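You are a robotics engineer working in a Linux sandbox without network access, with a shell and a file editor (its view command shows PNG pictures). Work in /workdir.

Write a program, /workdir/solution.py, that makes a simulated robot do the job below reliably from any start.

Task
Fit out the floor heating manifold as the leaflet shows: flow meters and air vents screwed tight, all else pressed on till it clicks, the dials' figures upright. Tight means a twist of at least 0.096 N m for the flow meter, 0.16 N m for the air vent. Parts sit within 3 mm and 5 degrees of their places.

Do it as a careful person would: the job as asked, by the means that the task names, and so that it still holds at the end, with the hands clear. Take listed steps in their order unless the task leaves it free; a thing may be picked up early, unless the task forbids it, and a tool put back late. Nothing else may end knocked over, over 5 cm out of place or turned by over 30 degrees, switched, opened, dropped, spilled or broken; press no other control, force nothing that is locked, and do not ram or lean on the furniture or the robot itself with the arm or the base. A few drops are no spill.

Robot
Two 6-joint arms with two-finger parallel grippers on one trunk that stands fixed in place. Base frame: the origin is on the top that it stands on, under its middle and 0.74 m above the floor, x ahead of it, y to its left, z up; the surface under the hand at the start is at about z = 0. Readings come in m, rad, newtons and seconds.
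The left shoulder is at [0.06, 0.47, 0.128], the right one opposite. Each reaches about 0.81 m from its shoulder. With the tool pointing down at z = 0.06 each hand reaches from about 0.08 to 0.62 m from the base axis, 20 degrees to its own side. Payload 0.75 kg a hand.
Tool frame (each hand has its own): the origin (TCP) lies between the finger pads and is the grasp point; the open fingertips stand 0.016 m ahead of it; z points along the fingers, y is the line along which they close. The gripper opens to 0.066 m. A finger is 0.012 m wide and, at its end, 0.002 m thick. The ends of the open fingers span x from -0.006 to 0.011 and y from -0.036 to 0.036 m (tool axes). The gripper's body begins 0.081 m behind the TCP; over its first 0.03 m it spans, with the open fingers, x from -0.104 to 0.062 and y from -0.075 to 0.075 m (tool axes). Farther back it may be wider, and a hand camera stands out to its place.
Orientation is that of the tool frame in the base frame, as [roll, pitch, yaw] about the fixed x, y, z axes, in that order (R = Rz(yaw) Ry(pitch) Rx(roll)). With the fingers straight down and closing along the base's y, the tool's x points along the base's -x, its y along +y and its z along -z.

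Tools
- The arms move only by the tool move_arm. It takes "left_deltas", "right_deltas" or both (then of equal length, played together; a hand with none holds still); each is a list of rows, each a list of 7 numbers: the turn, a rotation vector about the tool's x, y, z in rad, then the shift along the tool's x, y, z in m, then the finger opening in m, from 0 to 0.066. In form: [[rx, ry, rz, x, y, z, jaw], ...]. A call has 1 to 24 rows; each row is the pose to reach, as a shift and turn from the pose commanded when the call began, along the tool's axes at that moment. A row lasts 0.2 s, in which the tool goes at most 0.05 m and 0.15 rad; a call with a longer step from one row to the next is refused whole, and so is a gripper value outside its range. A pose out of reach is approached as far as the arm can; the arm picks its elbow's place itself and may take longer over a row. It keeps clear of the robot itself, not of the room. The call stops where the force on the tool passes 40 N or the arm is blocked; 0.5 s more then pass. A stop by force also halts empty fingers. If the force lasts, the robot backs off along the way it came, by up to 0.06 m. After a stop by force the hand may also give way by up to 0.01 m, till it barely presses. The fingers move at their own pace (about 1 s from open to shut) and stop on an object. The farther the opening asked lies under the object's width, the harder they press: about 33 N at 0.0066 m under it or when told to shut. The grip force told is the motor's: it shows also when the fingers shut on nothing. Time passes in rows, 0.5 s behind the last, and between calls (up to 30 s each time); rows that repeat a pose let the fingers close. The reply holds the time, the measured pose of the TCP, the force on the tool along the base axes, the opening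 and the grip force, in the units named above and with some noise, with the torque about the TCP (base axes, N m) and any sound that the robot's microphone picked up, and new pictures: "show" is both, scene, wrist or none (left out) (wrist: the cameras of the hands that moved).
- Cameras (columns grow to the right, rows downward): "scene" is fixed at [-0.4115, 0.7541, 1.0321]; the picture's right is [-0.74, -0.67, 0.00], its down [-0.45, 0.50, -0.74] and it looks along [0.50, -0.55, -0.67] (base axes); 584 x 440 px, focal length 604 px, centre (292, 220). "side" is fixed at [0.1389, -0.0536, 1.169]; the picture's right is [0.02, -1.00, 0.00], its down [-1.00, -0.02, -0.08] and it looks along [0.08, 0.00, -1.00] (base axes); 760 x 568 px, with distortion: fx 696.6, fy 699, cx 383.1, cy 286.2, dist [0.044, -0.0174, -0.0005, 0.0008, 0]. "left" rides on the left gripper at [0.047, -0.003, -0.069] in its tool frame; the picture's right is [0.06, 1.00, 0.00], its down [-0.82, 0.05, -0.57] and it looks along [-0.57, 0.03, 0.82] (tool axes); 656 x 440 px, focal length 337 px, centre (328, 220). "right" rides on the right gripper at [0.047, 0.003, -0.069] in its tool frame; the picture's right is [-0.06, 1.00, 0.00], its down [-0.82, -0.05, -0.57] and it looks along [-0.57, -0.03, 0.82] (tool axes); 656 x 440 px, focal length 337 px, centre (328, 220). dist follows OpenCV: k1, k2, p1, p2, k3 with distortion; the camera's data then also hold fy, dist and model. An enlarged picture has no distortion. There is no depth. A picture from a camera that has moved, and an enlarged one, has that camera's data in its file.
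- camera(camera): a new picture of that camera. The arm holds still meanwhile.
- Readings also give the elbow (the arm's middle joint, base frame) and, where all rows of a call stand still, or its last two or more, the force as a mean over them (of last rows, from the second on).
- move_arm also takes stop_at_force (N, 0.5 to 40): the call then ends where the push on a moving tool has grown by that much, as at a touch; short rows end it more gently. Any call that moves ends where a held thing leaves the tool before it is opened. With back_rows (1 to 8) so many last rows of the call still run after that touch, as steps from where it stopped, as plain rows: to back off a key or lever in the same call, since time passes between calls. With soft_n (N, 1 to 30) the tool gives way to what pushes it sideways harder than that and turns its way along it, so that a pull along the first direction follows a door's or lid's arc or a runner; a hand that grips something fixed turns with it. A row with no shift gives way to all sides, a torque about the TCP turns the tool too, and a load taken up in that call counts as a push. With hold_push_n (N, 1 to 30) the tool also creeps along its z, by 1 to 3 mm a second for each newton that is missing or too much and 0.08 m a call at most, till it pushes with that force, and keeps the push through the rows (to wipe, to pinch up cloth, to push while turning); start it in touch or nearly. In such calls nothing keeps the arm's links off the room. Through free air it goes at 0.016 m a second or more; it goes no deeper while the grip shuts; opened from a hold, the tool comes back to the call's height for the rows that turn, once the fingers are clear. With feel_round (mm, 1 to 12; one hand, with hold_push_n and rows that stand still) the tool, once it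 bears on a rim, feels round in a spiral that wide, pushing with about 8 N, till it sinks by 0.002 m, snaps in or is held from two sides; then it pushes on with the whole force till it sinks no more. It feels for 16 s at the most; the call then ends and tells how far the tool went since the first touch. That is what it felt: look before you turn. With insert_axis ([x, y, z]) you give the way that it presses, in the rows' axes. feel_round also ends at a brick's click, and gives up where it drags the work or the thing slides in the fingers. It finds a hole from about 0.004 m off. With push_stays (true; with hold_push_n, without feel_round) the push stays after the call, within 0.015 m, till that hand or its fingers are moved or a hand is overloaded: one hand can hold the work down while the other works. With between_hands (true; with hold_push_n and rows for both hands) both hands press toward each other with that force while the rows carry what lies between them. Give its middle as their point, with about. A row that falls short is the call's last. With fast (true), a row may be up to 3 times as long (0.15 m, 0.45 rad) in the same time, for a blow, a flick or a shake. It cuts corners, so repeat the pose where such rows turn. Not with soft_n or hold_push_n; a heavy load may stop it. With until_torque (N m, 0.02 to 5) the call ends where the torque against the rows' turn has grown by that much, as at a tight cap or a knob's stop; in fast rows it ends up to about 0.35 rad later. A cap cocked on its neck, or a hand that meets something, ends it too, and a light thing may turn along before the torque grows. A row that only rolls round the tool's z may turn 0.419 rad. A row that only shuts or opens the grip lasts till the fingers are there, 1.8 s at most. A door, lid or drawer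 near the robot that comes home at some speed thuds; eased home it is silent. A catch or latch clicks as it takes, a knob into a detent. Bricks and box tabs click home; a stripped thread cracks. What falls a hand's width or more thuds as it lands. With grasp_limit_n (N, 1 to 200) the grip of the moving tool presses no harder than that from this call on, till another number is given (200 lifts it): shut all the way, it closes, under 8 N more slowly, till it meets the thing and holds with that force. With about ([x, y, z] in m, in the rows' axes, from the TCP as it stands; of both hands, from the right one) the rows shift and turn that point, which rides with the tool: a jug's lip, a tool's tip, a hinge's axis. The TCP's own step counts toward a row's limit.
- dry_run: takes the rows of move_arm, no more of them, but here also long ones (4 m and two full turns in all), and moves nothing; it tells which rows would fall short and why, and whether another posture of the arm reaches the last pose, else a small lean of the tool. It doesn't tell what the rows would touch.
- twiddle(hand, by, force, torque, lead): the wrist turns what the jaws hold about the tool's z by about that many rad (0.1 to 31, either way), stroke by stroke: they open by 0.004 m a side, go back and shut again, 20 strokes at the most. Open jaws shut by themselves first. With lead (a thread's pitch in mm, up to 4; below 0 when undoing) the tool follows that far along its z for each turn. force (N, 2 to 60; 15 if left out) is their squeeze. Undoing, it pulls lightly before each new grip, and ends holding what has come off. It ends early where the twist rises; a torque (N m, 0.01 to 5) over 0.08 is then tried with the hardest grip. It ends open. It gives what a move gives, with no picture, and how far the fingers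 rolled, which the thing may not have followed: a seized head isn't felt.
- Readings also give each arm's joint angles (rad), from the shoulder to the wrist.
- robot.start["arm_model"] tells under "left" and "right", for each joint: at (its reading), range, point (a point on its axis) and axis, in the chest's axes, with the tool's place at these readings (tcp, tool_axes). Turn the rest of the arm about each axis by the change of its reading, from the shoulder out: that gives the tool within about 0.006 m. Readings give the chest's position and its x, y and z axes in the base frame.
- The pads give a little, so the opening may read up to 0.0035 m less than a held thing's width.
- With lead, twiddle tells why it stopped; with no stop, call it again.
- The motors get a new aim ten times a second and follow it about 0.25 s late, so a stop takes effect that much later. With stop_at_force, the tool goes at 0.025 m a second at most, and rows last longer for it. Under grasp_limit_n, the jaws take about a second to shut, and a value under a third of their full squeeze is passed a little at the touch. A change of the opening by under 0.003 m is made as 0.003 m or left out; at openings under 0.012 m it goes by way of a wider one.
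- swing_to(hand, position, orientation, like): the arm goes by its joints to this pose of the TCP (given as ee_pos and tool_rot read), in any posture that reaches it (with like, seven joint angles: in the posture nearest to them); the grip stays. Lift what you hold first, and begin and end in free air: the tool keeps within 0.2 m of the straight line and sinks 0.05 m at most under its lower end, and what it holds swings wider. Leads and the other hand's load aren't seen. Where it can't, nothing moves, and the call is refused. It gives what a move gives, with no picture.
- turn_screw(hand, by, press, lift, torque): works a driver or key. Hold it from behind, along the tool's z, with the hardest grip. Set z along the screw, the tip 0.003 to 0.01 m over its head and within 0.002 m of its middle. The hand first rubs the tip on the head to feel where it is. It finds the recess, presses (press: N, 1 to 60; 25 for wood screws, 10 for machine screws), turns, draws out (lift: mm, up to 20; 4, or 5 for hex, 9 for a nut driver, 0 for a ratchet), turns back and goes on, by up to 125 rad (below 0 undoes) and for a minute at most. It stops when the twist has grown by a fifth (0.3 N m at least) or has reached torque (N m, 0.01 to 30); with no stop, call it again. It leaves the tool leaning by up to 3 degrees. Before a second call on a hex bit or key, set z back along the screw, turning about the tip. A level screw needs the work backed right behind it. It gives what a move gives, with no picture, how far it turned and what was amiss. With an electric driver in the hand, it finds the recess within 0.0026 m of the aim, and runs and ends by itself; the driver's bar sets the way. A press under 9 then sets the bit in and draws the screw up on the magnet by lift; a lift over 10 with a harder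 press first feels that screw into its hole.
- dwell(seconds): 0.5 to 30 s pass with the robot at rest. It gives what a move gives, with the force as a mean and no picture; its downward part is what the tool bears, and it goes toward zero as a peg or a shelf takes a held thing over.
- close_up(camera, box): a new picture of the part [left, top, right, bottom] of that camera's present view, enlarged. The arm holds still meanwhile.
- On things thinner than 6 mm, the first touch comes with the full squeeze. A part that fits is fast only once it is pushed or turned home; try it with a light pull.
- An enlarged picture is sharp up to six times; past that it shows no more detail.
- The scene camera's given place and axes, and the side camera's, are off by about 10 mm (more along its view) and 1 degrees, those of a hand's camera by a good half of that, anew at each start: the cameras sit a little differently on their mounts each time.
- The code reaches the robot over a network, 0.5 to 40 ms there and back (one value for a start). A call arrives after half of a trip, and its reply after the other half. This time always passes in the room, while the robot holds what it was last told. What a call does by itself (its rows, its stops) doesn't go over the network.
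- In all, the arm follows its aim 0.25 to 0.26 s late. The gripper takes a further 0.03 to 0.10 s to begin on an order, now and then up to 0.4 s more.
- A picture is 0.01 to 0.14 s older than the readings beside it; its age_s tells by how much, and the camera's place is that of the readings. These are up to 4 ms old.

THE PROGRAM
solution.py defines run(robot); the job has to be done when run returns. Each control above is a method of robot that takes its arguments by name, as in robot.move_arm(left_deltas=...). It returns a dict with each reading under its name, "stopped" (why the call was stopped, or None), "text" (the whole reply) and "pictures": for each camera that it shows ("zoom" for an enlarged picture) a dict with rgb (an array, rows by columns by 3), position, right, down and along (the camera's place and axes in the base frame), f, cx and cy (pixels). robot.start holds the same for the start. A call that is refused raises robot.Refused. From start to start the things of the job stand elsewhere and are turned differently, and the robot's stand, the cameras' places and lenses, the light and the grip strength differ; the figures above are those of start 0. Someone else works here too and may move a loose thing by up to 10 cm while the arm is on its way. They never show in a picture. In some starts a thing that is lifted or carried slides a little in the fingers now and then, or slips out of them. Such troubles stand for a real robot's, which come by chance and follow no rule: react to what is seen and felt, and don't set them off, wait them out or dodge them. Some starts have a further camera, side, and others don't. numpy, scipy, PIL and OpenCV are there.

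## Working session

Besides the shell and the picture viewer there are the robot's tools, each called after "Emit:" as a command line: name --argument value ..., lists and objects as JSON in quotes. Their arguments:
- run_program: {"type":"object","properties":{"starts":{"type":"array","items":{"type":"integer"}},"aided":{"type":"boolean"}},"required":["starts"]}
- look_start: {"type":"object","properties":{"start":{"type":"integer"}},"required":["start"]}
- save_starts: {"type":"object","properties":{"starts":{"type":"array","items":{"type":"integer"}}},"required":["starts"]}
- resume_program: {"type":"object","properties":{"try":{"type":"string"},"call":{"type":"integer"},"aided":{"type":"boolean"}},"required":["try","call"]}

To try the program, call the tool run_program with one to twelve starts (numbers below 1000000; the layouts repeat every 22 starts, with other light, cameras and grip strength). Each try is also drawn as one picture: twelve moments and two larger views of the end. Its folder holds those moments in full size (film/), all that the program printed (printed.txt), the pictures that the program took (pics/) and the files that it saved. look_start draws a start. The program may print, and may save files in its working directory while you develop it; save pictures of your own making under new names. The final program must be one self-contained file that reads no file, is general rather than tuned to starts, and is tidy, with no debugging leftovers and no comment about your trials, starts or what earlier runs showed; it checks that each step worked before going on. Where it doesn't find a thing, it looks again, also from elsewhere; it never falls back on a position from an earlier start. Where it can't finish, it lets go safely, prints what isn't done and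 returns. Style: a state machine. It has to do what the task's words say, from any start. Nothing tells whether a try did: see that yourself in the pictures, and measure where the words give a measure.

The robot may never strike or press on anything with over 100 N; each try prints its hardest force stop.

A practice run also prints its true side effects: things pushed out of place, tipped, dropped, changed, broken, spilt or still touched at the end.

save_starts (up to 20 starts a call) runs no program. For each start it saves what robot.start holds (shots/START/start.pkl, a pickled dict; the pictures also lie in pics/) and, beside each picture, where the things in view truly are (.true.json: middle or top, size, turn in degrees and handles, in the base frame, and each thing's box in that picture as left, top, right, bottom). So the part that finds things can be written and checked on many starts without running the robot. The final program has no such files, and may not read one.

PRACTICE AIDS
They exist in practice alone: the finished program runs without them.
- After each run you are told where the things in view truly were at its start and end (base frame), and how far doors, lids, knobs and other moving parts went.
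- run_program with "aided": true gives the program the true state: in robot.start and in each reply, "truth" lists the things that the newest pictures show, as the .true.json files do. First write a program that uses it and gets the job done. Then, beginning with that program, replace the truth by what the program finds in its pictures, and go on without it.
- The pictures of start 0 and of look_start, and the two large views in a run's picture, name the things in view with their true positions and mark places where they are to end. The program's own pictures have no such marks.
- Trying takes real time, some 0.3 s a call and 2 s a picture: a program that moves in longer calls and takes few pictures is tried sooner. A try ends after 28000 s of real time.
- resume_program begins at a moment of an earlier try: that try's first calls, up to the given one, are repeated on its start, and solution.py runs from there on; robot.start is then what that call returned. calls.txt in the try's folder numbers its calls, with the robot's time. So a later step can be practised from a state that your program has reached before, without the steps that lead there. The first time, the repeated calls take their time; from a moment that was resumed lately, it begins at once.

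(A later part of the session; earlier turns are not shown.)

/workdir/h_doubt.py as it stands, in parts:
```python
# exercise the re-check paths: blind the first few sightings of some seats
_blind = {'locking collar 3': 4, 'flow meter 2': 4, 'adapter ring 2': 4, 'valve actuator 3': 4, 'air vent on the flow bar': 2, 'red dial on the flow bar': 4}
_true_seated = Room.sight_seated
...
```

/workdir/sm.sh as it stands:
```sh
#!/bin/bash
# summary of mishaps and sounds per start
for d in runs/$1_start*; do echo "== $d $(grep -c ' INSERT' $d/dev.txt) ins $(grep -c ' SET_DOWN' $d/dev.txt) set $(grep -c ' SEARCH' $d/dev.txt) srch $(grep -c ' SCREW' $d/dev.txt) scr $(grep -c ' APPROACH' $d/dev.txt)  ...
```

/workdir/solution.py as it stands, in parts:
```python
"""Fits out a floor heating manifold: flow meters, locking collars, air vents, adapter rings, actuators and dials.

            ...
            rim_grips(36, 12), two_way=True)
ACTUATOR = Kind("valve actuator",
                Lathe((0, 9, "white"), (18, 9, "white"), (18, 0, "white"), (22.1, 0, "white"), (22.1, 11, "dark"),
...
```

View /workdir/v/a.png

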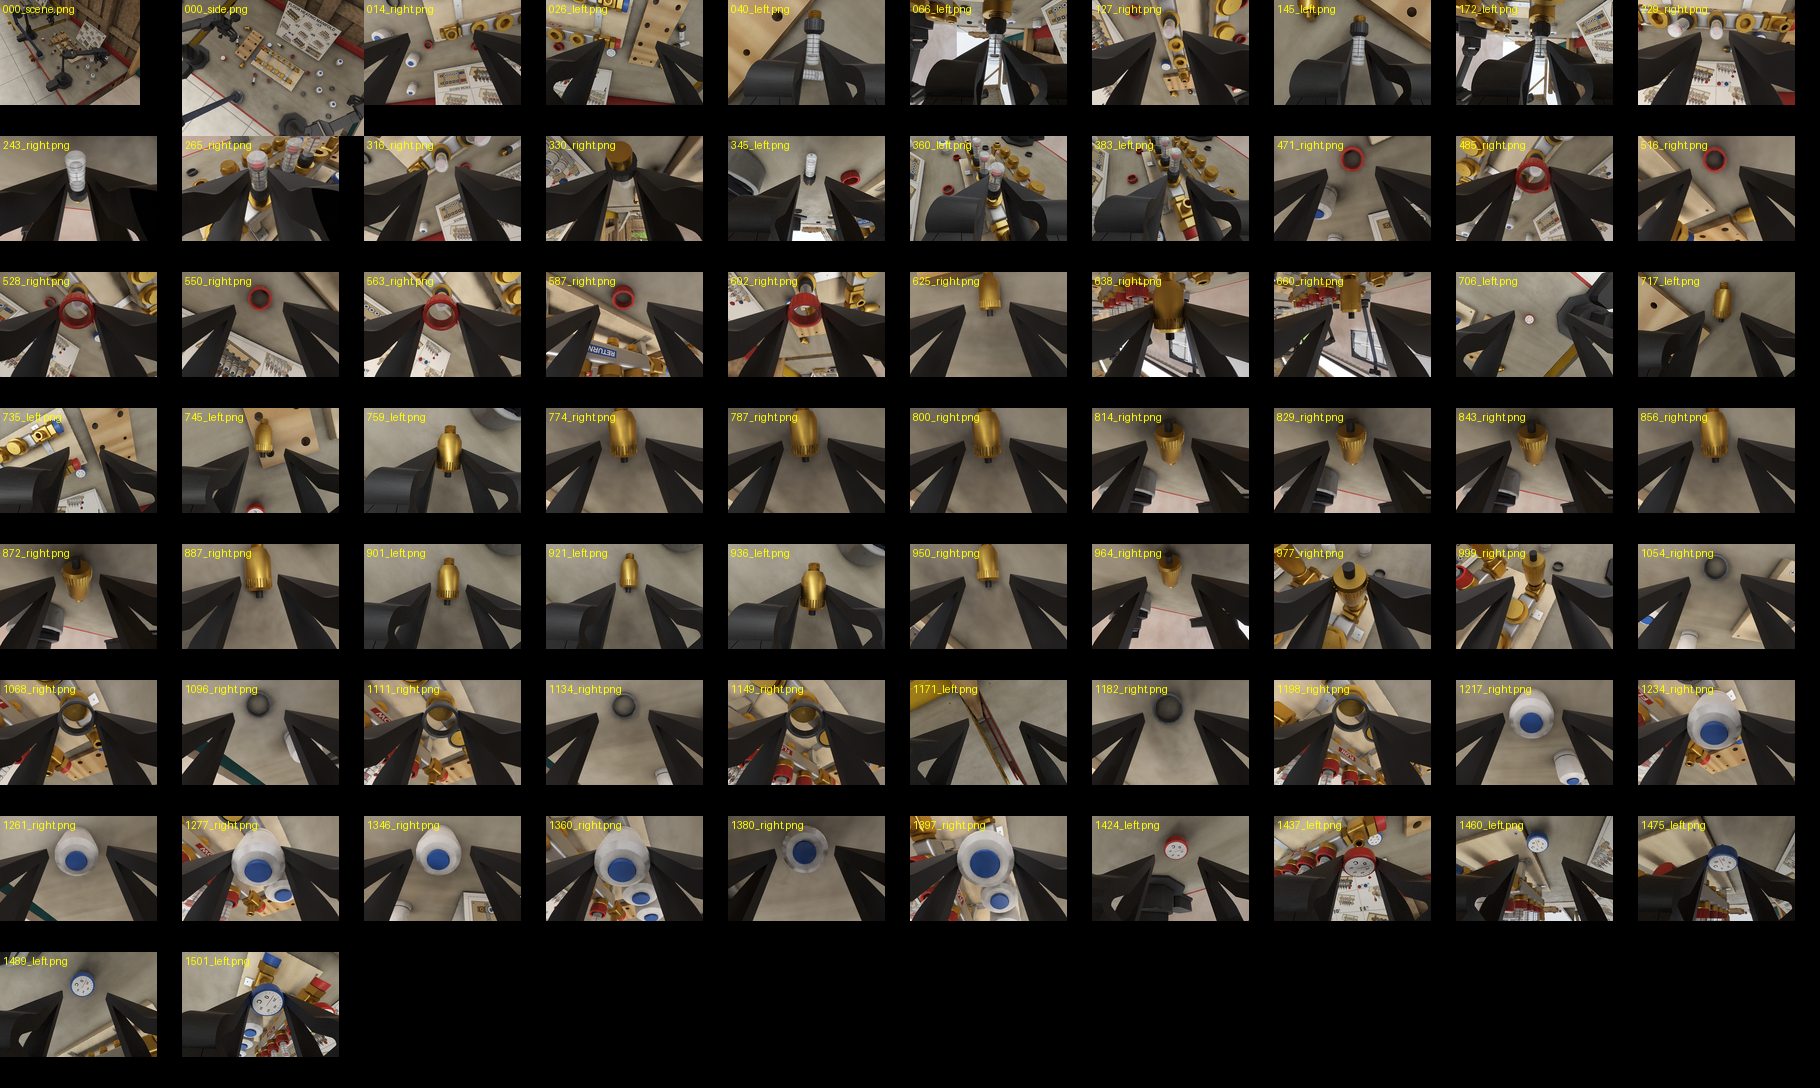

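```bash
cd /workdir && cp keep/final_0835.py solution.py && ./sm.sh 043 170 20; for s in 1012 1017 1022 1023; do echo == $s; grep -E " (INSERT|SCREW|SET_DOWN|SHOVE|RECOVER)" runs/043_start$s/dev.txt | awk '{$1="";print}' | tr '\n' ';' | sed 's/INSERT/I/g;s/SCREW/S/g;s/flow meter/fm/g;s/locking collar/lc/g;s/adapter ring/ar/g;s/valve actuator/va/g;s/air vent on the/av/g'; echo; done
```

```text
== runs/043_start1012 20 ins 3 set 23 srch 6 scr 28 appr 27 sinks 14 snaps 103 free
1433 #1010       ! move_arm ['heard: thud', 'stopped in row 6 (right hand): the held thing left the tool; the commanded pose is now the measured one']
1433 #1010 !! Could not bring the part over its seat: stopped in row 6 (right hand): the held thing left the tool; the commanded pose is now the measured one.
== runs/043_start1017 24 ins 4 set 7 srch 6 scr 40 appr 86 sinks 14 snaps 105 free
56 #36 !! Could not bring the part over its seat: stopped in row 4 (right hand): the held thing left the tool; the commanded pose is now the measured one.
377 #266     seated flow meter 2 False 0.00 0 [0.  0.  0.  0.  0.  5.5] search 0.00
384 #270     seated flow meter 2 False 0.19 132 [-0.9  1.6 -0.   0.4 -0.3  6.1] search 0.19
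387 #273     seated flow meter 2 False 0.17 132 [-1.1  0.1  0.   0.1  0.5  6.5] search 0.17
390 #276     seated flow meter 2 False 0.24 123 [-2.  -0.7  0.  -1.1  1.8  5.2] search 0.24
403 #286 !! Could not take the part: the fingers met something.
1252 #900 !! Could not take the part: the fingers met something.
1296 #927       ! move_arm ['heard: thud, thud', 'stopped in row 20 (left hand): the held thing left the tool; the commanded pose is now the measured one']
1296 #927 !! Could not bring the part over its seat: stopped in row 20 (left hand): the held thing left the tool; the commanded pose is now the measured one.
1342 #964 !! Could not take the part: the part is not in the grip.
== runs/043_start1022 31 ins 8 set 9 srch 6 scr 39 appr 63 sinks 15 snaps 131 free
336 #237     seated flow meter 4 False 0.00 0 [0.  0.  0.  0.  0.  5.5] search 0.00
339 #240     seated flow meter 4 False 0.26 123 [-7.7  1.3  0.1 -1.2  5.1 12.9] search 0.26
342 #243     seated flow meter 4 False 0.24 132 [-3.7  8.   0.   4.3  1.4  3.8] search 0.24
345 #246     seated flow meter 4 False 0.30 111 [-0.6 -8.8 -0.2 -4.4  0.7 -6.7] search 0.30
363 #259 !! Could not take the part: stopped in row 4 (left hand): the held thing left the tool; the commanded pose is now the measured one.
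761 #553       ! move_arm ['heard: pop']
784 #577 !! Could not take the part: stopped in row 5 (right hand): the force on the tool passed its limit at 44 N (the readings are from after the stop); the commanded p
789 #582 !! Could not bring the part over its seat: stopped in row 6 (right hand): the arm was blocked (hand on something outside); the commanded pose is now the measured
833 #623     seated locking collar 3 False 0.00 0 [0. 0. 0. 0. 0. 2.] search 0.00
837 #626     seated locking collar 3 False 0.76 67 [-0.1 -0.5  0.   0.4 -0.5 -6.8] search 0.76
840 #629     seated locking collar 3 False 0.52 88 [  1.7  -0.3   0.    0.3  -1.1 -11. ] search 0.52
842 #632     seated locking collar 3 False 0.36 105 [-0.7 -1.1  0.  -3.5  2.4  3.7] search 0.36
1184 #901 !! Could not lay the part on the table for another grip: stopped in row 4 (left hand): the held thing left the tool; the commanded pose is now the measured one.
1247 #944 !! Could not take the part: the fingers met something.
1266 #959 !! Could not take the part: the fingers met something.
1281 #972 !! Could not take the part: the fingers met something.
1298 #986 !! Could not take the part: the fingers met something.
1314 #1001 !! Could not take the part: the fingers met something.
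1719 #1305     seated adapter ring 1 False 0.00 0 [0. 0. 0. 0. 0. 2.] search 0.00
1722 #1308     seated adapter ring 1 False 0.32 134 [ 1.2  0.5  0.  -0.3  2.7  3. ] search 0.32
== runs/043_start1023 22 ins 5 set 4 srch 6 scr 28 appr 56 sinks 14 snaps 98 free
1322 #1000       ! move_arm ['heard: thud', 'stopped in row 12 (right hand): the held thing left the tool; the commanded pose is now the measured one']
1322 #1000 !! Could not bring the part over its seat: stopped in row 12 (right hand): the held thing left the tool; the commanded pose is now the measured one.
== 1012
 #38 I fm 4; #62 S fm 4; #120 I fm 3; #143 S fm 3; #205 I fm 2; #228 S fm 2; #286 SET_DOWN; #315 I fm 1; #333 S fm 1; #391 I lc 3; #428 I lc 4; #467 I lc 2; #519 SET_DOWN; #545 I lc 1; #581 I av flow bar; #611 S av flow bar; #683 SET_DOWN; #709 I av return bar; #732 S av return bar; #790 I ar 2; #826 I ar 3; #863 I ar 4; #944 I ar 1; #979 I va 2; #1010 RECOVER; #1030 I va 3; #1063 I va 4; #1109 I va 1; #1147 I red dial on the flow bar; #1186 I blue dial on the return bar;
== 1017
 #36 RECOVER; #58 I fm 2; #122 I fm 2; #187 I fm 2; #253 SET_DOWN; #286 RECOVER; #307 I fm 1; #378 I fm 1; #440 S fm 1; #533 I fm 3; #555 S fm 3; #618 I fm 4; #642 S fm 4; #700 SET_DOWN; #728 I fm 2; #754 S fm 2; #814 I lc 2; #853 I lc 3; #900 RECOVER; #927 RECOVER; #964 RECOVER; #988 I lc 1; #1066 I lc 4; #1113 SET_DOWN; #1143 I av flow bar; #1206 S av flow bar; #1269 SET_DOWN; #1296 I av return bar; #1322 S av return bar; #1386 I ar 1; #1423 I ar 2; #1458 I ar 3; #1494 I ar 4; #1530 I va 1; #1566 I va 2; #1600 I va 3; #1637 I va 4; #1676 I red dial on the flow bar; #1716 I blue dial on the return bar;
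== 1022
 #38 I fm 3; #64 S fm 3; #122 I fm 2; #147 S fm 2; #209 I fm 4; #215 I fm 4; #219 I fm 4; #224 SET_DOWN; #259 RECOVER; #282 I fm 1; #308 S fm 1; #416 SET_DOWN; #444 I fm 4; #467 S fm 4; #529 I lc 2; #577 RECOVER; #582 RECOVER; #589 I lc 3; #611 SET_DOWN; #647 I lc 4; #685 I lc 2; #731 I lc 3; #766 I lc 1; #806 I av flow bar; #831 S av flow bar; #900 SET_DOWN; #901 RECOVER; #922 SET_DOWN; #944 RECOVER; #959 RECOVER; #972 RECOVER; #986 RECOVER; #1001 RECOVER; #1021 I av return bar; #1046 S av return bar; #1115 I ar 1; #1171 I ar 1; #1232 I ar 1; #1293 SET_DOWN; #1332 I ar 2; #1373 I ar 3; #1408 RECOVER; #1415 I ar 4; #1437 I ar 4; #1452 RECOVER; #1455 SET_DOWN; #1504 I ar 1; #1548 I ar 3; #1586 I ar 4; #1618 I va 1; #1654 I va 2; #1686 I va 3; #1717 RECOVER; #1742 I va 4; #1778 I red dial on the flow bar; #1817 SET_DOWN; #1842 I blue dial on the return bar;
== 1023
 #38 I fm 3; #61 S fm 3; #120 I fm 2; #144 S fm 2; #201 SET_DOWN; #227 I fm 1; #253 S fm 1; #359 SET_DOWN; #387 I fm 4; #410 S fm 4; #468 I lc 2; #504 I lc 3; #540 I lc 4; #572 I lc 1; #612 SET_DOWN; #640 I av flow bar; #706 I av flow bar; #768 I av flow bar; #830 S av flow bar; #892 SET_DOWN; #918 I av return bar; #940 S av return bar; #1000 RECOVER; #1020 I ar 1; #1054 I ar 2; #1086 I ar 3; #1119 I ar 4; #1153 I va 1; #1184 I va 2; #1230 I va 3; #1263 I va 4; #1299 I red dial on the flow bar; #1336 SET_DOWN; #1363 I blue dial on the return bar;
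```

```bash
cd /workdir && rng(){ awk -v a=$2 -v b=$3 '{n=substr($2,2)+0; if(n>=a&&n<=b)print}' runs/043_start$1/dev.txt | cut -c1-${4:-170}; }; declare -f rng > rng.sh; rng 1023 632 700; echo ...;  rng 1023 700 830 | grep -v "sink off" | head -20; rng 1023 768 830 | grep "sink off"; echo; rng 1017 52 122
```

```text
861 #632       line z 22.2 [ 0.8 -1.3 -0.2] F [0.8 1.4 2.5]
864 #636     look r free
864 #636     held True 0.63/0.66/0.77 105 slid [-0.1  0.  -0.   0.   0.   0. ] mid [-4.  -0.4 14.8] lean 56.7 0.2 jaw 28.9
864 #636 CARRY 
873 #640     look r 0.79 508 [-0.1  0.1  0.   0.  -0.1  0.6]
873 #640     held True 0.76/0.74/0.73 107 slid [ 0.4  0.7  0.  -0.1 -0.   0.8] mid [-3.5 -0.5 14.7] lean 56.8 0.5 jaw 28.9
873 #640 INSERT air vent on the flow bar
878 #645     look r 0.77 478 [-0.   0.   0.  -0.1 -0.   0.1]
878 #645     held True 0.76/0.79/0.77 107 slid [ 0.3  0.7  0.  -0.1 -0.1  0.8] mid [-3.5 -0.5 14.7] lean 56.8 0.4 jaw 28.9
886 #651       sink off [3.2 3.8] rim +0.0 depth 2.9 at [4.2 3.8] F [-1.5 -0.3  5.7]
895 #658       sink off [-3.2 -3.8] rim +0.0 depth 2.7 at [-3.8 -4.2] F [ 0.6 -1.2  8. ]
902 #664       sink off [0. 0.] rim -2.7 depth 0.4 at [ 0.1 -0.2] F [-3.9 -1.1  6.4]
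907 #668       sink off [-1.   0.8] rim -2.7 depth 0.6 at [-1.   1.3] F [ 3.  -0.1 10.6]
911 #672       sink off [ 1.  -0.8] rim -2.7 depth 0.5 at [ 1.2 -0.5] F [2.  0.  7.6]
918 #678       sink off [0.3 1.3] rim -2.7 depth 0.6 at [1.6 1.7] F [-1.2 -0.7  6.7]
925 #683       sink off [-0.3 -1.3] rim -2.7 depth 0.5 at [ 0.  -0.8] F [ 2.2 -0.9  8.6]
932 #689       sink off [1.2 0.5] rim -2.7 depth 0.6 at [2.  0.6] F [-0.6 -1.4  5.6]
936 #692       sink off [-1.2 -0.5] rim -2.7 depth 0.5 at [-1.  -0.6] F [-3.7 -3.1  6.3]
943 #698       sink off [-2.   1.7] rim -2.7 depth 0.7 at [-1.1  1.5] F [ 1.6 -0.2  7.8]
...
953 #706 INSERT air vent on the flow bar
955 #709     look r 0.79 466 [-0.   0.  -0.  -0.   0.1  0.1]
955 #709     held True 0.80/0.86/0.86 105 slid [ 0.1  0.3  0.   0.3 -0.3  0.9] mid [-3.4 -0.5 14.6] lean 56.9 0.5 jaw 28.9
1027 #768 INSERT air vent on the flow bar
1029 #771     look r 0.78 478 [-0.   0.  -0.   0.  -0.1 -0. ]
1029 #771     held True 0.78/0.83/0.83 103 slid [ 0.1  0.3  0.   0.4 -0.3  1. ] mid [-3.3 -0.5 14.6] lean 56.9 0.5 jaw 28.5
1093 #823       press 16 z 106.7 [-0.3  0.4 -0.2  1.1 -0.9 -3. ] F [ 2.4  0.1 15.2]
1094 #825     look r 0.79 409 [-0.  0.  0.  0.  0. -0.]
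1094 #825     held True 0.56/0.64/0.73 98 slid [ 0.2 -0.3  5.3  0.   0.  -0. ] mid [-2.5  0.4 12.8] lean 53.0 -1.2 jaw 28.5
1094 #825 RELEASE 
1097 #828 CHECK 
1098 #830     look r 0.78 425 [ 0.  -0.   0.   0.1 -0.   0.3]
1098 #830     seated air vent on the flow bar True 0.76 145 [ 1.6  1.1  0.  -1.   1.3  4.7] search 0.76
1098 #830 PLAN 
1098 #830 SCREW air vent on the flow bar
1098 #830     strokes left lean 0 angle 0
1098 #830     strokes right lean 0 angle 330
1036 #777       sink off [3.2 3.8] rim +0.0 depth 2.8 at [3.3 3.4] F [-0.6 -1.1  8.6]
1042 #781       sink off [-3.2 -3.8] rim +0.0 depth 2.8 at [-2.4 -3.6] F [5.3 0.3 3.5]
1049 #787       sink off [0. 0.] rim -2.8 depth 0.3 at [ 1.1 -0.3] F [ 1.5 -0.8  8.6]
1056 #793       sink off [-1.   0.8] rim -2.8 depth 0.3 at [0.  1.5] F [ 1.8 -1.4  8.1]
1060 #796       sink off [ 1.  -0.8] rim -2.8 depth 0.3 at [ 0.3 -1.1] F [ 0.5 -1.7  9. ]
1067 #802       sink off [0.3 1.3] rim -2.8 depth 0.4 at [0.5 1.3] F [ 3.3 -1.  12. ]
1071 #805       sink off [-0.3 -1.3] rim -2.8 depth -0.0 at [-0.1 -1.9] F [-1.4 -1.5  5.6]
1079 #811       sink off [1.2 0.5] rim -2.8 depth 0.2 at [0.1 0.2] F [ 2.2 -1.7 13. ]
1084 #815       sink off [-1.2 -0.5] rim -2.8 depth 0.2 at [-2.  -0.4] F [-0.4 -1.6  7.6]
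1092 #822       sink off [-2.   1.7] rim -2.8 depth 2.9 at [-4.1  2.8] F [ 0.2 -1.1  8.5]

80 #55     look l free
80 #55     held True 0.96/0.97/0.97 119 slid [-0.  -0.1 -0.  -0.   0.  -0.1] mid [ 8.9  0.2 14.3] lean -71.6 -0.1 jaw 14.3
80 #55 CARRY 
86 #58     look l free
86 #58     held True 0.70/0.73/0.73 118 slid [-0.2 -0.1  0.   0.  -0.   0. ] mid [ 8.9  0.2 14.2] lean -71.5 -0.2 jaw 14.3
86 #58 INSERT flow meter 2
92 #64     look l free
92 #64     held True 0.74/0.75/0.74 118 slid [-0.3  0.1  0.  -0.1 -0.2  0. ] mid [ 8.9  0.2 14.2] lean -71.4 -0.1 jaw 14.3
100 #69       sink off [ 4.7 -1.7] rim +0.0 depth 0.8 at [ 8.8 -0.4] F [ 2.4 -2.3  6. ]
107 #74       sink off [0. 0.] rim -0.8 depth -0.2 at [1.7 0.4] F [-2.5  2.   3.3]
115 #80       sink off [0.5 1.2] rim -0.8 depth -0.2 at [1.5 1.2] F [ 3.2 -1.7  5.5]
124 #86       sink off [-0.5 -1.2] rim -0.8 depth -0.4 at [3.4 1.6] F [-1.1  2.   4.3]
132 #92       sink off [1.3 0.1] rim -0.8 depth -0.0 at [4.6 2.4] F [-0.7  1.9  4. ]
139 #98       sink off [-1.3 -0.1] rim -0.8 depth -0.1 at [0.3 0.3] F [ 1.3 -0.7  5.1]
148 #104       sink off [ 0.9 -1. ] rim -0.8 depth -0.2 at [ 3.3 -0.4] F [ 1.5 -0.2  5.1]
157 #110       sink off [-0.9  1. ] rim -0.8 depth -0.2 at [3.1 2.9] F [ 5.6 -5.1 -0.5]
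163 #115       sink off [0.9 2.4] rim -0.8 depth 0.0 at [3.  3.7] F [-2.4  3.6  4.2]
171 #120       sink off [-0.9 -2.4] rim -0.8 depth 0.3 at [ 0.1 -2.3] F [-1.1  1.3  2.5]
173 #122 INSERT flow meter 2
```

```bash
cd /workdir && cat src/h_room.py
```

```text
# ---------------------------------------------------------------- what is known of the room

@dataclass(eq=False)
class Seat:
    """A place on the manifold. The heights are those of the lower end of its part."""
    name: str
    kind: Kind
    spot: np.ndarray
    home: float          # when it is fitted
    entered: float       # when it rests in the seat, not yet pressed or screwed
    gate: float          # when it stands on the seat's rim
    mouth: float         # when it is just free of the seat
    torque: float = 0.0  # the twist that makes it tight, if it is screwed
    filled: bool = False
    fast: bool = False   # whether its part was heard to click or felt to be tight
    done: bool = False
    stale: bool = False  # whether it needs a look before the job goes on
    tries: int = 0
    turned: float = 0.0
    idle_twists: tuple = (WRIST_FRICTION,)  # what the wrist read while the part turned freely
    stiff: int = 0                          # how often it has read a tight part's twist

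    def at(self, height, spin=0.0):
        return Pose(self.spot + height * Z, about_z(spin))

    @property
    def part(self):
        return Part(self.kind, self.at(self.home if self.fast else self.entered))


def leaflet_seats():
    """All seats, in the order of the leaflet's steps."""
    def seat(where, kind, x, y, home, travel, gate, mouth=None, torque=0.0):
        heights = np.array([home, home + travel, gate, mouth or gate]) * MM
        return Seat(f"{kind.name} {where}", kind, np.array([x, y, 0]) * MM, *heights, torque)

    circuits = list(enumerate(CIRCUITS_Y, 1))
    bars = list(zip(("on the flow bar", "on the return bar"), BARS, (RED_DIAL, BLUE_DIAL)))
    return [*(seat(n, METER, FLOW_X, y, PORT_TOP - 10, 5.5, PORT_TOP, torque=0.096) for n, y in circuits),
            *(seat(n, COLLAR, FLOW_X, y, PORT_TOP, 2, PORT_TOP + 12, PORT_TOP + 53) for n, y in circuits),
            *(seat(bar, VENT, x, VENT_Y, level + VENT_RISE - 10, 4.5, level + VENT_RISE, torque=0.16)
              for bar, (x, level, _), _ in bars),
            *(seat(n, RING, RETURN_X, y, VALVE_SHOULDER, 2, VALVE_TOP) for n, y in circuits),
            *(seat(n, ACTUATOR, RETURN_X, y, VALVE_SHOULDER + 4, 2, VALVE_SHOULDER + 12) for n, y in circuits),
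            *(seat(bar, kind, x, POCKET_Y, level + POCKET_RISE - 19.5, 2, level + POCKET_RISE)
              for bar, (x, level, _), kind in bars)]


class Room:
    """The arms, the seats, the loose parts and the part in the hand, all in the manifold's frame."""

    def __init__(self, robot):
        self.robot, self.calibration = robot, Calibration(robot.start)
        self.arms = [Arm(robot, hand, self.calibration) for hand in HANDS]
        self.seats, self.loose = leaflet_seats(), []
        self.leaflet = Pose(0.2 * X)
        self.held = self.taken = None  # a part as last seen and as first seen, in the axes of the tool that holds it
        self.cells = np.array([(x, y, 0.015) for x in np.arange(-0.46, 0.48, 0.025)
                               for y in np.arange(-0.8, 0.86, 0.025)])
        self.cells[Solids(BENCH_SOLIDS[:2]).gaps(self.cells).min(0) < 0, 2] += BLOCK_TOP * MM
        self.interest = np.zeros(len(self.cells))
        self.setbacks = collections.Counter()  # how often an arm and a grip have not got a part into its seat
        self.sighted = set()  # the hands whose fingers have been found in their pictures
        for arm in self.arms:
            self.sight_fingers(arm, robot.start["pictures"][arm.hand])

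    def on_table(self, points):
        x, y, _ = np.moveaxis(self.calibration.bench()(points), -1, 0)
        return (x > -0.1) & (x < 0.74) & (y > -0.72) & (y < 0.56)

    @property
    def fixtures(self):
        return BENCH_SOLIDS + placed(ROOM_SOLIDS, self.calibration.bench().inv) + placed(LEAFLET_SOLIDS, self.leaflet)

    def standing(self, arm):
        """The solids that are no parts, as they are to this arm."""
        return self.fixtures + [solid for other in self.arms if other is not arm for solid in other.solids(other.q)]

    def part_solids(self, without=()):
        return ([solid for seat in self.seats if seat.filled and seat not in without for solid in seat.part.solids]
                + [solid for part in self.loose if part not in without for solid in part.solids])

    def space(self, arm, *without):
        """The room for an arm to move in, without these parts and seats, the other arm being at rest."""
        resting = [solid for other in self.arms if other is not arm for solid in other.solids(REST)]
        return Space(arm, self.fixtures + resting + self.part_solids(without))

    def sight_fingers(self, arm, picture):
        """Finds how the camera sits on the hand from where it sees the fingers."""
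        mount_at, pivot = functools.partial(self.calibration.mount, arm.hand), np.zeros(3)
        view, spread = View(picture, mount_at()), self.calibration.spread(mount_at, pivot)
        edges_at = finger_edges(arm.jaw).placed
        fit = max((view.locate(edges_at, Pose(depth * MM * Z), pivot, spread, 80, scales=(0.97, 1, 1.03))
                   for depth in range(-18, 19, 6)), key=lambda fit: fit.share)
        if fit.share > 0.8:
            self.calibration.absorb(mount_at, pivot, fit)
            self.sighted.add(arm.hand)

    def look(self, arm):
        """A new view from this hand. What it shows of the manifold corrects the calibration."""
        arm.settle()
        picture = self.robot.camera(camera=arm.hand)["pictures"][arm.hand]
        if arm.hand not in self.sighted and not self.held:
            self.sight_fingers(arm, picture)
        self.calibration.move_to(arm.hand, arm.q)
        view = View(picture, self.calibration.camera(arm.hand, arm.q))
        for hull in finger_hulls(arm.jaw):
            view.hide(arm.tool(hull), 3)
        fingers = view.hidden.copy()
        if self.held:
            view.hide((arm.tool @ self.held.pose)(self.held.kind.shape.hull), 8)
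        self.anchor(arm, view)
        view.camera, view.hidden = self.calibration.camera(arm.hand, arm.q), fingers
        return view

    def anchor(self, arm, view):
        """Finds the manifold in a view: where the calibration expects it, or else farther off."""
        camera_at = functools.partial(self.calibration.camera, arm.hand, arm.q)
        edges_at, pivot = functools.partial(self.landmarks, arm, view.camera.p), view.camera(0.2 * Z)
        covariance = self.calibration.covariance
        for _ in range(2):
            spread = self.calibration.spread(camera_at, pivot)
            reach = 3 * norm(spread[3:]).max() * view.f / 0.2
            if reach > 14:
                steps = (-1, 0, 1) if reach > 120 else (0,)
                starts = [Pose(np.array([x, y, 0]) * norm(spread[3:])) for x in steps for y in steps]
                fits = (view.locate(edges_at, start, pivot, spread, min(reach, 140), turns=(-0.08, 0, 0.08),
                                    scales=(0.93, 1, 1.07), shrink=3) for start in starts)
                fit = max(fits, key=lambda fit: fit.worth)
            else:
                fit = view.fit(edges_at, Pose(), pivot, spread, (10, 3))
            view.anchored = fit.count > (300 if reach > 60 else 100) and fit.share > (0.72 if reach > 20 else 0.58)
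            if view.anchored:
                return self.calibration.absorb(camera_at, pivot, fit)
            if fit.count < 100:
                break
            self.calibration.loosen(arm.hand)
        self.calibration.covariance = covariance

    def landmarks(self, arm, eye, pose):
        """The edges of the manifold and of the parts fitted to it."""
        local = pose.inv(eye)
        edges = Edges.join([bench_edges(local), *(seat.kind.shape.edges(seat.part.pose, local, 2.5 * MM)
                                                  for seat in self.seats if seat.done)])
        return edges[~Solids(self.standing(arm) + self.part_solids()).covers(edges.point, local)].placed(pose)

    def finder(self, arm, view):
        return Finder(view, self.standing(arm) + self.part_solids(self.loose), self.on_table)

    def missing(self, kind):
        """How many parts of this kind are not accounted for."""
        return (kind.count - sum(seat.filled for seat in self.seats if seat.kind is kind)
                - sum(part.kind is kind for part in self.loose))

    def scan(self, arm, view):
        """Brings the list of loose parts up to date with a view."""
        finder = self.finder(arm, view)
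        for part in sorted(self.loose, key=lambda part: norm(part.middle - finder.eye)):
            in_sight = finder.colour_match(part)[0] * well_seen(part.middle, finder.eye)
            found = finder.again(part) if in_sight > 0.35 else None
            if found:
                finder.claim(found)
                if found.doubt < 1.5 * part.doubt or norm(found.middle - part.middle) > 12 * MM:
                    part.pose, part.doubt = found.pose, found.doubt
                part.merit = max(part.merit, found.merit)
            elif in_sight > 0.75 and norm(part.middle - finder.eye) < 0.4:
                self.lose(part)
        kinds = [kind for kind in KINDS if not all(seat.filled for seat in self.seats if seat.kind is kind)]
        for found in finder.new_parts(kinds):
            twins = [part for part in self.loose if norm((part.middle - found.middle)[:2]) < 16 * MM + part.doubt / 2]
            if all(found.doubt < twin.doubt for twin in twins):
                self.loose = [part for part in self.loose if part not in twins] + [found]
        seen = self.sees(view, finder.standing, self.cells)
        self.interest[seen] *= np.where(norm(self.cells[seen] - finder.eye) < 0.4, 0.03, 0.3)

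    def lose(self, part):
        """Strikes a part off the list and marks the table round it as worth a look."""
        self.loose = [other for other in self.loose if other is not part]
        self.wonder(part.middle)

    def wonder(self, point=None):
        """Makes the table near this point worth a look, or else all of it."""
        open_ground = self.on_table(self.cells) & (Solids(self.fixtures[2:]).gaps(self.cells).min(0) > 0.01)
        if point is None:
            x, y, z = self.calibration.bench()(self.cells).T
            worth = np.where((x > 0) & (y < 0.48) & (y > -0.63) & (z < BLOCK_TOP * MM), 1, 0.25)
        else:
            worth = 8 * np.exp(-(norm((self.cells - point)[:, :2]) / 0.11) ** 2)
        self.interest = np.maximum(self.interest, worth * open_ground)

    @staticmethod
    def sees(view, solids, points):
        """Which of these points a view shows well enough to find a part there."""
        seen = well_seen(points, view.camera.p)
        for shift in (X, -X, Y, -Y):
            seen &= view.shows(view.project(points + 0.018 * shift))
        seen[seen] = ~solids.covers(points[seen], view.camera.p)
        return seen

    def vantage(self, centre, distance, points, weights, earlier=()):
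        """The arm and posture that show most of these weighted points, not as the earlier views did, or None."""
        best = (0, None, None)
        keep = (weights > 0.02 * weights.max()) & (norm(points - centre) < 0.4)
        for arm in self.arms:
            solids = Solids(self.fixtures + self.part_solids(self.loose))
            view = View(self.robot.start["pictures"][arm.hand], self.calibration.mount(arm.hand))
            for hull in finger_hulls(JAW_OPEN):
                view.hide(hull)

            def worth(camera):
                view.camera = camera
                fresh = all(norm(camera.p - other.camera.p) > 0.06 for other in earlier)
                return fresh * weights[keep] @ self.sees(view, solids, points[keep])

            value, q = self.space(arm).vantage(centre, distance, worth)
            value *= 0.7 if arm.at_rest else 1
            if value > best[0]:
                best = (value, arm, q)
        return best[1:] if best[0] else None

    def next_vantage(self):
        """Where to look next for loose parts."""
        while self.interest.max() > 0.01:
            near = norm(self.cells[:, None, :2] - self.cells[None, self.interest > 0.01, :2]) < 0.13
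            centre = self.cells[((near @ self.interest[self.interest > 0.01]) * self.interest ** 0.25).argmax()]
            found = (self.vantage(centre, 0.33, self.cells, self.interest)
                     or self.vantage(centre, 0.22, self.cells, self.interest))
            self.interest[norm(self.cells - centre) < 0.06] *= 0.4 if found else 0
            if found:
                return found
        return None

    def sight_held(self, arm, view):
        """Finds how the part lies in the fingers: as first seen, unless it has slid. Tells whether it was seen."""
        shape = self.held.kind.shape
        edges_at = Solids(BENCH_SOLIDS[:2] + self.part_solids(self.loose)).past(shape, view.camera.p)

        def locate(part, sizes, reach, **options):
            pose, spread = arm.tool @ part.pose, np.diag(np.r_[np.array(sizes[:3]) * DEG, np.array(sizes[3:]) * MM])
            spread = np.kron(np.eye(2), arm.tool.R) @ spread
            return view.locate(edges_at, pose, pose(shape.middle), spread, reach, **options)

        sure = self.taken.doubt == 0
        if sure:
            fit = locate(self.taken, (0.4, 0.4, 0.4, 0.3, 0.3, 0.3), 4)
        else:
            fit = locate(self.taken, (0.7, 0.7, 0.7, 2, 0.6, 2), 16)
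        near = locate(self.held, (1, 4, 1, 1.5, 0.5, 1.5), 10)
        far = locate(self.held, (1.5, 8, 1.5, 5, 0.8, 5), 50, turns=(-0.3, -0.15, 0, 0.15, 0.3), scales=(0.88, 1, 1.13))
        for slid in (near, far):
            lead = -0.02 if self.taken.doubt > 5 * MM else 0.13 if slid.share > 0.7 else 0.25
            if slid.share > fit.share + lead:
                fit, sure = slid, False
        if fit.share < 0.4:
            return False
        self.held.pose = self.held.pose.moved_to(arm.tool.inv @ fit.pose)
        if not sure:
            self.taken = Part(self.held.kind, self.held.pose)
        return True

    def sight_seated(self, arm, view, seat):
        """The part in a seat as a near view shows it, by its edges and its colours, or None."""
        finder = Finder(view, self.standing(arm) + self.part_solids([seat]), self.on_table)
        edges_at, pose = finder.edges_of(seat.kind), seat.part.pose
        spread = np.diag([2 * DEG, 2 * DEG, 0.01 * DEG, 0.6 * MM, 0.6 * MM, 3 * MM])
        fits = view.fit(edges_at, pose, pose.p, spread, (5, 3)), view.locate(edges_at, pose, pose.p, spread, 16)
        fit = max(fits, key=lambda fit: fit.worth)
        part = Part(seat.kind, fit.pose, merit=fit.share)
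        if fit.share < 0.45 or fit.count < 40 or norm(finder.eye - pose.p) > 0.25 or finder.colour_match(part)[1] < 0.5:
            return None
        if seat.kind in DIALS and (upright := read_dial(view, part.pose)):
            part.pose, part.read = upright, True
        return part
```

```bash
cd /workdir && . rng.sh; rng 1022 922 1021 200 | grep -v "scan missing"; rng 1017 276 286; rng 1017 885 900
```

```text
1210 #922     look l free
1210 #922     held True 0.88/0.88/0.89 114 slid [-0.1 -0.1  0.   0.   0.   0. ] mid [4.3 0.2 8.5] lean -60.1 0.0 jaw 28.9
1210 #922 SET_DOWN 
1215 #925     look l free
1215 #925     held True 0.88/0.88/0.88 113 slid [-0.2  0.2  0.1  0.  -0.   0.2] mid [4.3 0.2 8.5] lean -60.2 0.1 jaw 28.9
1218 #927       line z 19.9 [-0.7 -0.1 -0.7] F [0.1 1.5 2.9]
1222 #932     look l free
1222 #932 PLAN 
1222 #932   pick ('right', 'air vent [-237.  127.   15.] tilt 90 d0.9', 'lean -72 w30 ', 'spin 0', 'score 5.1')
1222 #932 APPROACH 
1233 #936     look r free
1233 #936 GRASP 
1237 #939     look r free
1247 #944       line z 21.2 [6.5 4.7 4.2] F [ 1.5  7.3 -0.6]
1247 #944 !! Could not take the part: the fingers met something.
1247 #944 RECOVER 
1250 #948     look r free
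1250 #948 PLAN 
1250 #948   pick ('right', 'air vent [-237.  128.   15.] tilt 90 d1.2', 'lean -72 w30 ', 'spin 0', 'score 4.3')
1250 #948 APPROACH 
1254 #951     look r free
1254 #951 GRASP 
1259 #954     look r free
1266 #959       line z 21.2 [5.7 3.2 2.3] F [ 1.9  8.8 -0.9]
1266 #959 !! Could not take the part: the fingers met something.
1266 #959 RECOVER 
1269 #963     look r free
1269 #963 PLAN 
1269 #963   pick ('right', 'air vent [-237.  128.   15.] tilt 90 d1.2', 'lean -72 w30 ', 'spin 0', 'score 2.8')
1269 #963 APPROACH 
1273 #966     look r free
1273 #966 GRASP 
1277 #969     look r free
1281 #972       line z 21.2 [6.5 4.8 5.4] F [0.4 2.7 1.4]
1281 #972 !! Could not take the part: the fingers met something.
1281 #972 RECOVER 
1284 #976     look r free
1284 #976 PLAN 
1284 #976   pick ('right', 'air vent [-238.  128.   15.] tilt 90 d1.2', 'lean 72 w30 ', 'spin 180', 'score 5.4')
1284 #976 APPROACH 
1290 #979     look r free
1290 #979 GRASP 
1293 #982     look r free
1298 #986       line z 22.4 [6.2 5.5 8.7] F [-0.7  2.3  1.8]
1298 #986 !! Could not take the part: the fingers met something.
1298 #986 RECOVER 
1301 #990     look r free
1301 #990 PLAN 
1301 #990   pick ('right', 'air vent [-238.  128.   15.] tilt 90 d0.9', 'lean 72 w30 ', 'spin 180', 'score 4.1')
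1301 #990 APPROACH 
1304 #993     look r free
1304 #993 GRASP 
1306 #996     look r free
1314 #1001       line z 22.4 [6.8 3.4 3.3] F [ 1.6  7.8 -0.8]
1314 #1001 !! Could not take the part: the fingers met something.
1314 #1001 RECOVER 
1317 #1005     look r free
1317 #1005 PLAN 
1317 #1005   pick ('right', 'air vent [-238.  128.   15.] tilt 90 d0.9', 'lean 72 w30 ', 'spin 180', 'score 2.6')
1317 #1005 APPROACH 
1320 #1008     look r free
1320 #1008 GRASP 
1322 #1011     look r free
1327 #1014       line z 22.4 [5.4 3.2 0.8] F [0.  3.1 2.2]
1330 #1018     look r free
1330 #1018     held True 0.80/0.81/0.80 114 slid [-0.3  0.3 -0.  -0.1 -0.   0.1] mid [-6.5  0.  10.1] lean 73.3 0.1 jaw 28.6
1330 #1018 CARRY 
1336 #1021     look r 0.70 115 [ 0.   0.  -0.  -0.   0.6  0.1]
1336 #1021     held True 0.70/0.79/0.77 113 slid [-0.7 -0.8  0.   1.1 -1.1 -0.4] mid [-8.   0.  10.3] lean 72.9 0.1 jaw 28.6
1336 #1021 INSERT air vent on the return bar
390 #276     look r 0.82 608 [ 0.1 -0.1 -0.2  0.4  0.2  0.4]
390 #276     seated flow meter 2 False 0.24 123 [-2.  -0.7  0.  -1.1  1.8  5.2] search 0.24
390 #276 PLAN 
390 #276   pick ('left', 'flow meter [-227.  129.   11.] tilt 96 d0.9', 'lean 60 w16 ', 'spin 180', 'score 5.2')
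390 #276 APPROACH 
397 #280     look l free
397 #280     scan missing [0, 0, 1, 0, 1, 1, 0] interest 1195 + ['flow meter [-141.  125.   11.] tilt 96 d1.4'] - []
397 #280 GRASP 
399 #283     look l free
403 #286       line z 20.2 [3.3 0.5 3.1] F [-0.9  4.   1.1]
403 #286 !! Could not take the part: the fingers met something.
403 #286 RECOVER 
1229 #886     look l free
1229 #886     scan missing [0, 0, 1, 0, 1, 1, 0] interest 759 + ['locking collar [155. 120.   8.] tilt 0 d0.8'] - ['locking collar [157. 117.   8.] tilt 0 d7.7']
1229 #886 PLAN 
1229 #886   pick ('left', 'locking collar [155. 120.   8.] tilt 0 d0.8', 'lean -22 w33 relay', 'spin 330', 'score 0.5')
1229 #886 APPROACH 
1234 #889     look l free
1234 #889     scan missing [0, 0, 1, 0, 1, 1, 0] interest 757 + [] - []
1234 #889 PLAN 
1234 #889   pick ('left', 'locking collar [155. 118.   8.] tilt 0 d0.9', 'lean 30 w33 ', 'spin 100', 'score -3.2')
1234 #889 APPROACH 
1241 #892     look l free
1241 #892     scan missing [0, 0, 1, 0, 1, 1, 0] interest 752 + [] - []
1241 #892 GRASP 
1244 #895     look l free
1252 #900       line z 19.1 [6.6 1.1 9.7] F [-6.3  5.4  7.2]
1252 #900 !! Could not take the part: the fingers met something.
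1252 #900 RECOVER 
```

```bash
cd /workdir && cat src/i_choose.py
```

```text
# ---------------------------------------------------------------- choosing grips

def best_spin(rate, spins=SPINS, floor=BEARABLE):
    """The best rating and its spin. rate(spin, floor) may give up once it is under the floor."""
    best = (floor, None)
    for spin in spins:
        if (score := rate(spin, best[0])) > best[0]:
            best = (score, spin)
    return best


@dataclass
class Pick:
    arm: Arm
    part: Part
    grip: Grip
    spin: float
    score: float
    relay: bool = False       # whether the part is to be laid down and taken anew
    shove: np.ndarray = None  # how far the fingers are to move along the table, if they only push the part

    @property
    def tool(self):
        return self.grip.tool(self.part.pose, self.spin)


class Chooser:
    """Chooses arms, parts, grips and seats for one kind of part, in the room as it is now."""

    def __init__(self, room, kind, spoilt=(), floor=BEARABLE, gone=None):
        """spoilt: picks that have failed. floor: the rating that a pick must pass. gone: a part to think away."""
        self.room, self.kind, self.spoilt, self.floor = room, kind, spoilt, floor
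        self.seats = [seat for seat in room.seats if seat.kind is kind and not seat.filled]
        self.space = functools.cache(lambda arm, *without: room.space(arm, gone, *without))
        self.seat_for = functools.cache(self.seat_for)

    def rate_visit(self, arm, part, tool, grip, floor):
        """How good this pose of the tool is for taking a loose part or laying it down."""
        if tool.axis[2] > -0.45:
            return -math.inf
        return self.space(arm, part).rate([tool, backed(tool, STAND_OFF), tool.shifted(LIFT * Z)], grip.opening, floor)

    def blame(self, arm, tool):
        """What is taken off the rating of a pose for the failures at it."""
        return 1.5 * MM * sum(pick.arm is arm and norm(pick.tool.p - tool.p) < 0.01
                              and norm(pick.tool.twist_to(tool)[:3]) < 0.4 for pick in self.spoilt)

    def rate_pick(self, arm, part, grip, spin, floor):
        tool = grip.tool(part.pose, spin)
        return self.rate_visit(arm, part, tool, grip, floor) - self.blame(arm, tool)

    def rate_put(self, arm, seat, grip, spin, floor):
        tools = [grip.tool(seat.at(height), spin) for height in (seat.home, seat.mouth + HOVER)]
        blame = MM * (2.5 * self.room.setbacks[arm, grip] + seat.tries - min(other.tries for other in self.seats))
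        return self.space(arm).rate([*tools, backed(tools[0], STAND_OFF)], grip.opening, floor + blame) - blame

    def seat_for(self, arm, grip, spins=tuple(SPINS)):
        """The rating, spin and seat for a part in this grip. Far seats come first, as near parts would bar the way."""
        home = self.room.calibration.bench().inv(shoulder(arm.hand))
        best = (BEARABLE, None, None)
        for seat in sorted(self.seats, key=lambda seat: seat.tries - norm(seat.spot - home)):
            score, spin = best_spin(functools.partial(self.rate_put, arm, seat, grip), spins)
            if score > best[0]:
                best = (score, spin, seat)
            if best[0] > GOOD:
                break
        return best

    def candidates(self, parts, grips):
        pairs = [(arm, part) for arm in self.room.arms for part in parts]
        bench = self.room.calibration.bench()
        distance = {pair: norm(bench(pair[1].middle) - shoulder(pair[0].hand)) for pair in pairs}
        return [(*pair, grip) for grip in grips for pair in sorted(pairs, key=distance.get) if distance[pair] < 0.8]

    def direct(self, parts):
        """The best pick from which a part goes straight to a seat, or None."""
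        best = None
        for arm, part, grip in self.candidates(parts, self.kind.grips):
            def rate(spin, floor):
                score = self.rate_pick(arm, part, grip, spin, floor)
                if part.read and score > floor:
                    return min(score, self.seat_for(arm, grip, (spin,))[0])
                return score

            if self.seat_for(arm, grip)[0] > max(best.score if best else self.floor, BEARABLE):
                score, spin = best_spin(rate, floor=self.floor)
                score = min(score, self.seat_for(arm, grip)[0])
                if score > (best.score + 0.5 * MM if best else self.floor):
                    best = Pick(arm, part, grip, spin, score)
                if score > GOOD:
                    break
        return best

    def by_way_of_table(self, parts, grips):
        """The best pick from which a part can be laid down where a direct pick gets it, or None."""
        picks = []
        for arm, part, grip in self.candidates(parts, grips):
            score, spin = best_spin(functools.partial(self.rate_pick, arm, part, grip), floor=self.floor)
            if spin is not None:
                picks.append(Pick(arm, part, grip, spin, score, relay=True))
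            if sum(pick.score > GOOD for pick in picks) >= 4:
                break
        picks.sort(key=lambda pick: -min(pick.score, GOOD))
        return next((pick for pick in picks[:8] if self.stage(pick.arm, pick.grip, pick.part)), None)

    def best_pick(self, parts):
        best = self.direct(parts)
        for grips in (self.kind.grips, self.kind.rough):
            if not best or best.score < 0.5 * MM:
                relay = self.by_way_of_table(parts, grips)
                best = relay if relay and (not best or relay.score > best.score + 1.5 * MM) else best
        return best

    def shoves(self, part, way):
        """The ways in which the fingertips can get behind a part and push it this far."""
        ahead, skin = unit(way), part.pose(part.kind.shape.hull) - part.middle
        behind = np.r_[part.middle[:2], part.lowest] + ((skin @ ahead).min() - 14 * MM) * ahead
        travel = way + 8 * MM * ahead
        for aside, (arm, _, fingers) in itertools.product((0, 5 * MM, -5 * MM), self.candidates([part], FINGERTIPS)):
            spot = Pose(behind + aside * np.cross(Z, ahead))

            def rate(spin, floor):
                tool = fingers.tool(spot, spin)
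                score = self.rate_visit(arm, None, tool, fingers, max(floor, 0)) - self.blame(arm, tool)
                stops = [tool.shifted(share * travel) for share in (0.2, 0.4, 0.6, 0.8, 1)]
                return score if score <= max(floor, 0) else min(score, self.space(arm, part).rate(
                    [*stops, backed(stops[-1], STAND_OFF)], fingers.opening, floor))

            score, spin = best_spin(rate, SPINS[::3])
            if score > 0:
                yield Pick(arm, part, Grip(part.pose.inv @ fingers.tool(spot, spin), 0), 0, score, shove=travel)

    def best_shove(self, part, floor):
        """The shortest push that gets a part to a good grip, else the push to the best grip over the floor, or None."""
        others = Solids(self.room.fixtures + self.room.part_solids([part]))
        skin, afterwards = part.pose(part.kind.shape.dots[0][::3]), Chooser(self.room, self.kind, gone=part)
        least, bearings, best = min(others.gaps(skin).min(), 0) - 2 * MM, list(SPINS[::3]), None
        for distance in (0.04, 0.07, 0.1, 0.13, 0.17):
            for bearing in bearings.copy():
                way = distance * heading(bearing)
                there = dataclasses.replace(part, pose=part.pose.shifted(way))
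                swept = np.concatenate([skin + share * way for share in np.linspace(0, 1, 12)])
                free = self.room.on_table(there.middle) and others.gaps(swept).min() > least
                if not free or not (pick := next(self.shoves(part, way), None)):
                    bearings.remove(bearing)
                elif (onward := afterwards.best_pick([there])) and onward.score > floor:
                    best, floor = pick, onward.score
                    if floor > GOOD:
                        return best
        return best

    def choose(self):
        parts = sorted((part for part in self.room.loose if part.kind is self.kind), key=lambda part: -part.merit)
        parts = [part for part in parts if part.on_seat] or parts[:len(parts) + self.room.missing(self.kind)]
        best = self.best_pick(parts)
        score = best.score if best else self.floor
        if score < -1.5 * MM:
            shoves = (self.best_shove(part, score + 2.5 * MM) for part in parts if not part.on_seat)
            return next(filter(None, shoves), best)
        return best

    def free_spots(self, *without):
        """Open places on the table, those that both arms reach best first."""
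        cells = self.room.cells[self.room.on_table(self.room.cells)]
        gaps = Solids(self.room.fixtures + self.room.part_solids(without)).gaps(cells).min(0)
        base = self.room.calibration.bench()(cells)
        cost = np.max([norm(base - shoulder(hand)) for hand in HANDS], 0) - 2 * np.minimum(gaps, 0.07)
        spots = []
        for k in np.argsort(cost):
            if gaps[k] > 0.04 and base[k, 0] > 0.05 and all(norm(cells[k] - spot) > 0.06 for spot in spots):
                spots.append(cells[k])
                yield cells[k]

    def stagings(self, arm, grip, part=None):
        """Ways to lay down a part in this grip: as the part lying there and the tool's pose."""
        tilts, read = [tilt for tilt in self.kind.rests if tilt <= 100], (part or self.room.held).read
        for spot in itertools.islice(self.free_spots(part), 30):
            for tilt, lift in itertools.product(tilts, (1 * MM, 6 * MM)):
                for bearing in np.arange(0, 360, 45 if tilt else 360) * DEG:
                    laid = self.kind.at_rest(spot, tilt, bearing)
                    tool_at = functools.partial(grip.tool, laid.pose.shifted(lift * Z))
                    score, spin = best_spin(lambda spin, floor: self.rate_visit(arm, part, tool_at(spin), grip, floor))
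                    if score > 0:
                        yield Part(self.kind, laid.pose @ Pose(R=about_z(spin)), read=read), tool_at(spin)

    def stage(self, arm, grip, part=None):
        """The first of these from which a direct pick gets the part, or None."""
        for count, (laid, tool) in enumerate(itertools.islice(self.stagings(arm, grip, part), 24)):
            onward = self.direct([laid])
            if onward and onward.score > (GOOD if count < 8 else 0):
                return laid, tool
        return None
```

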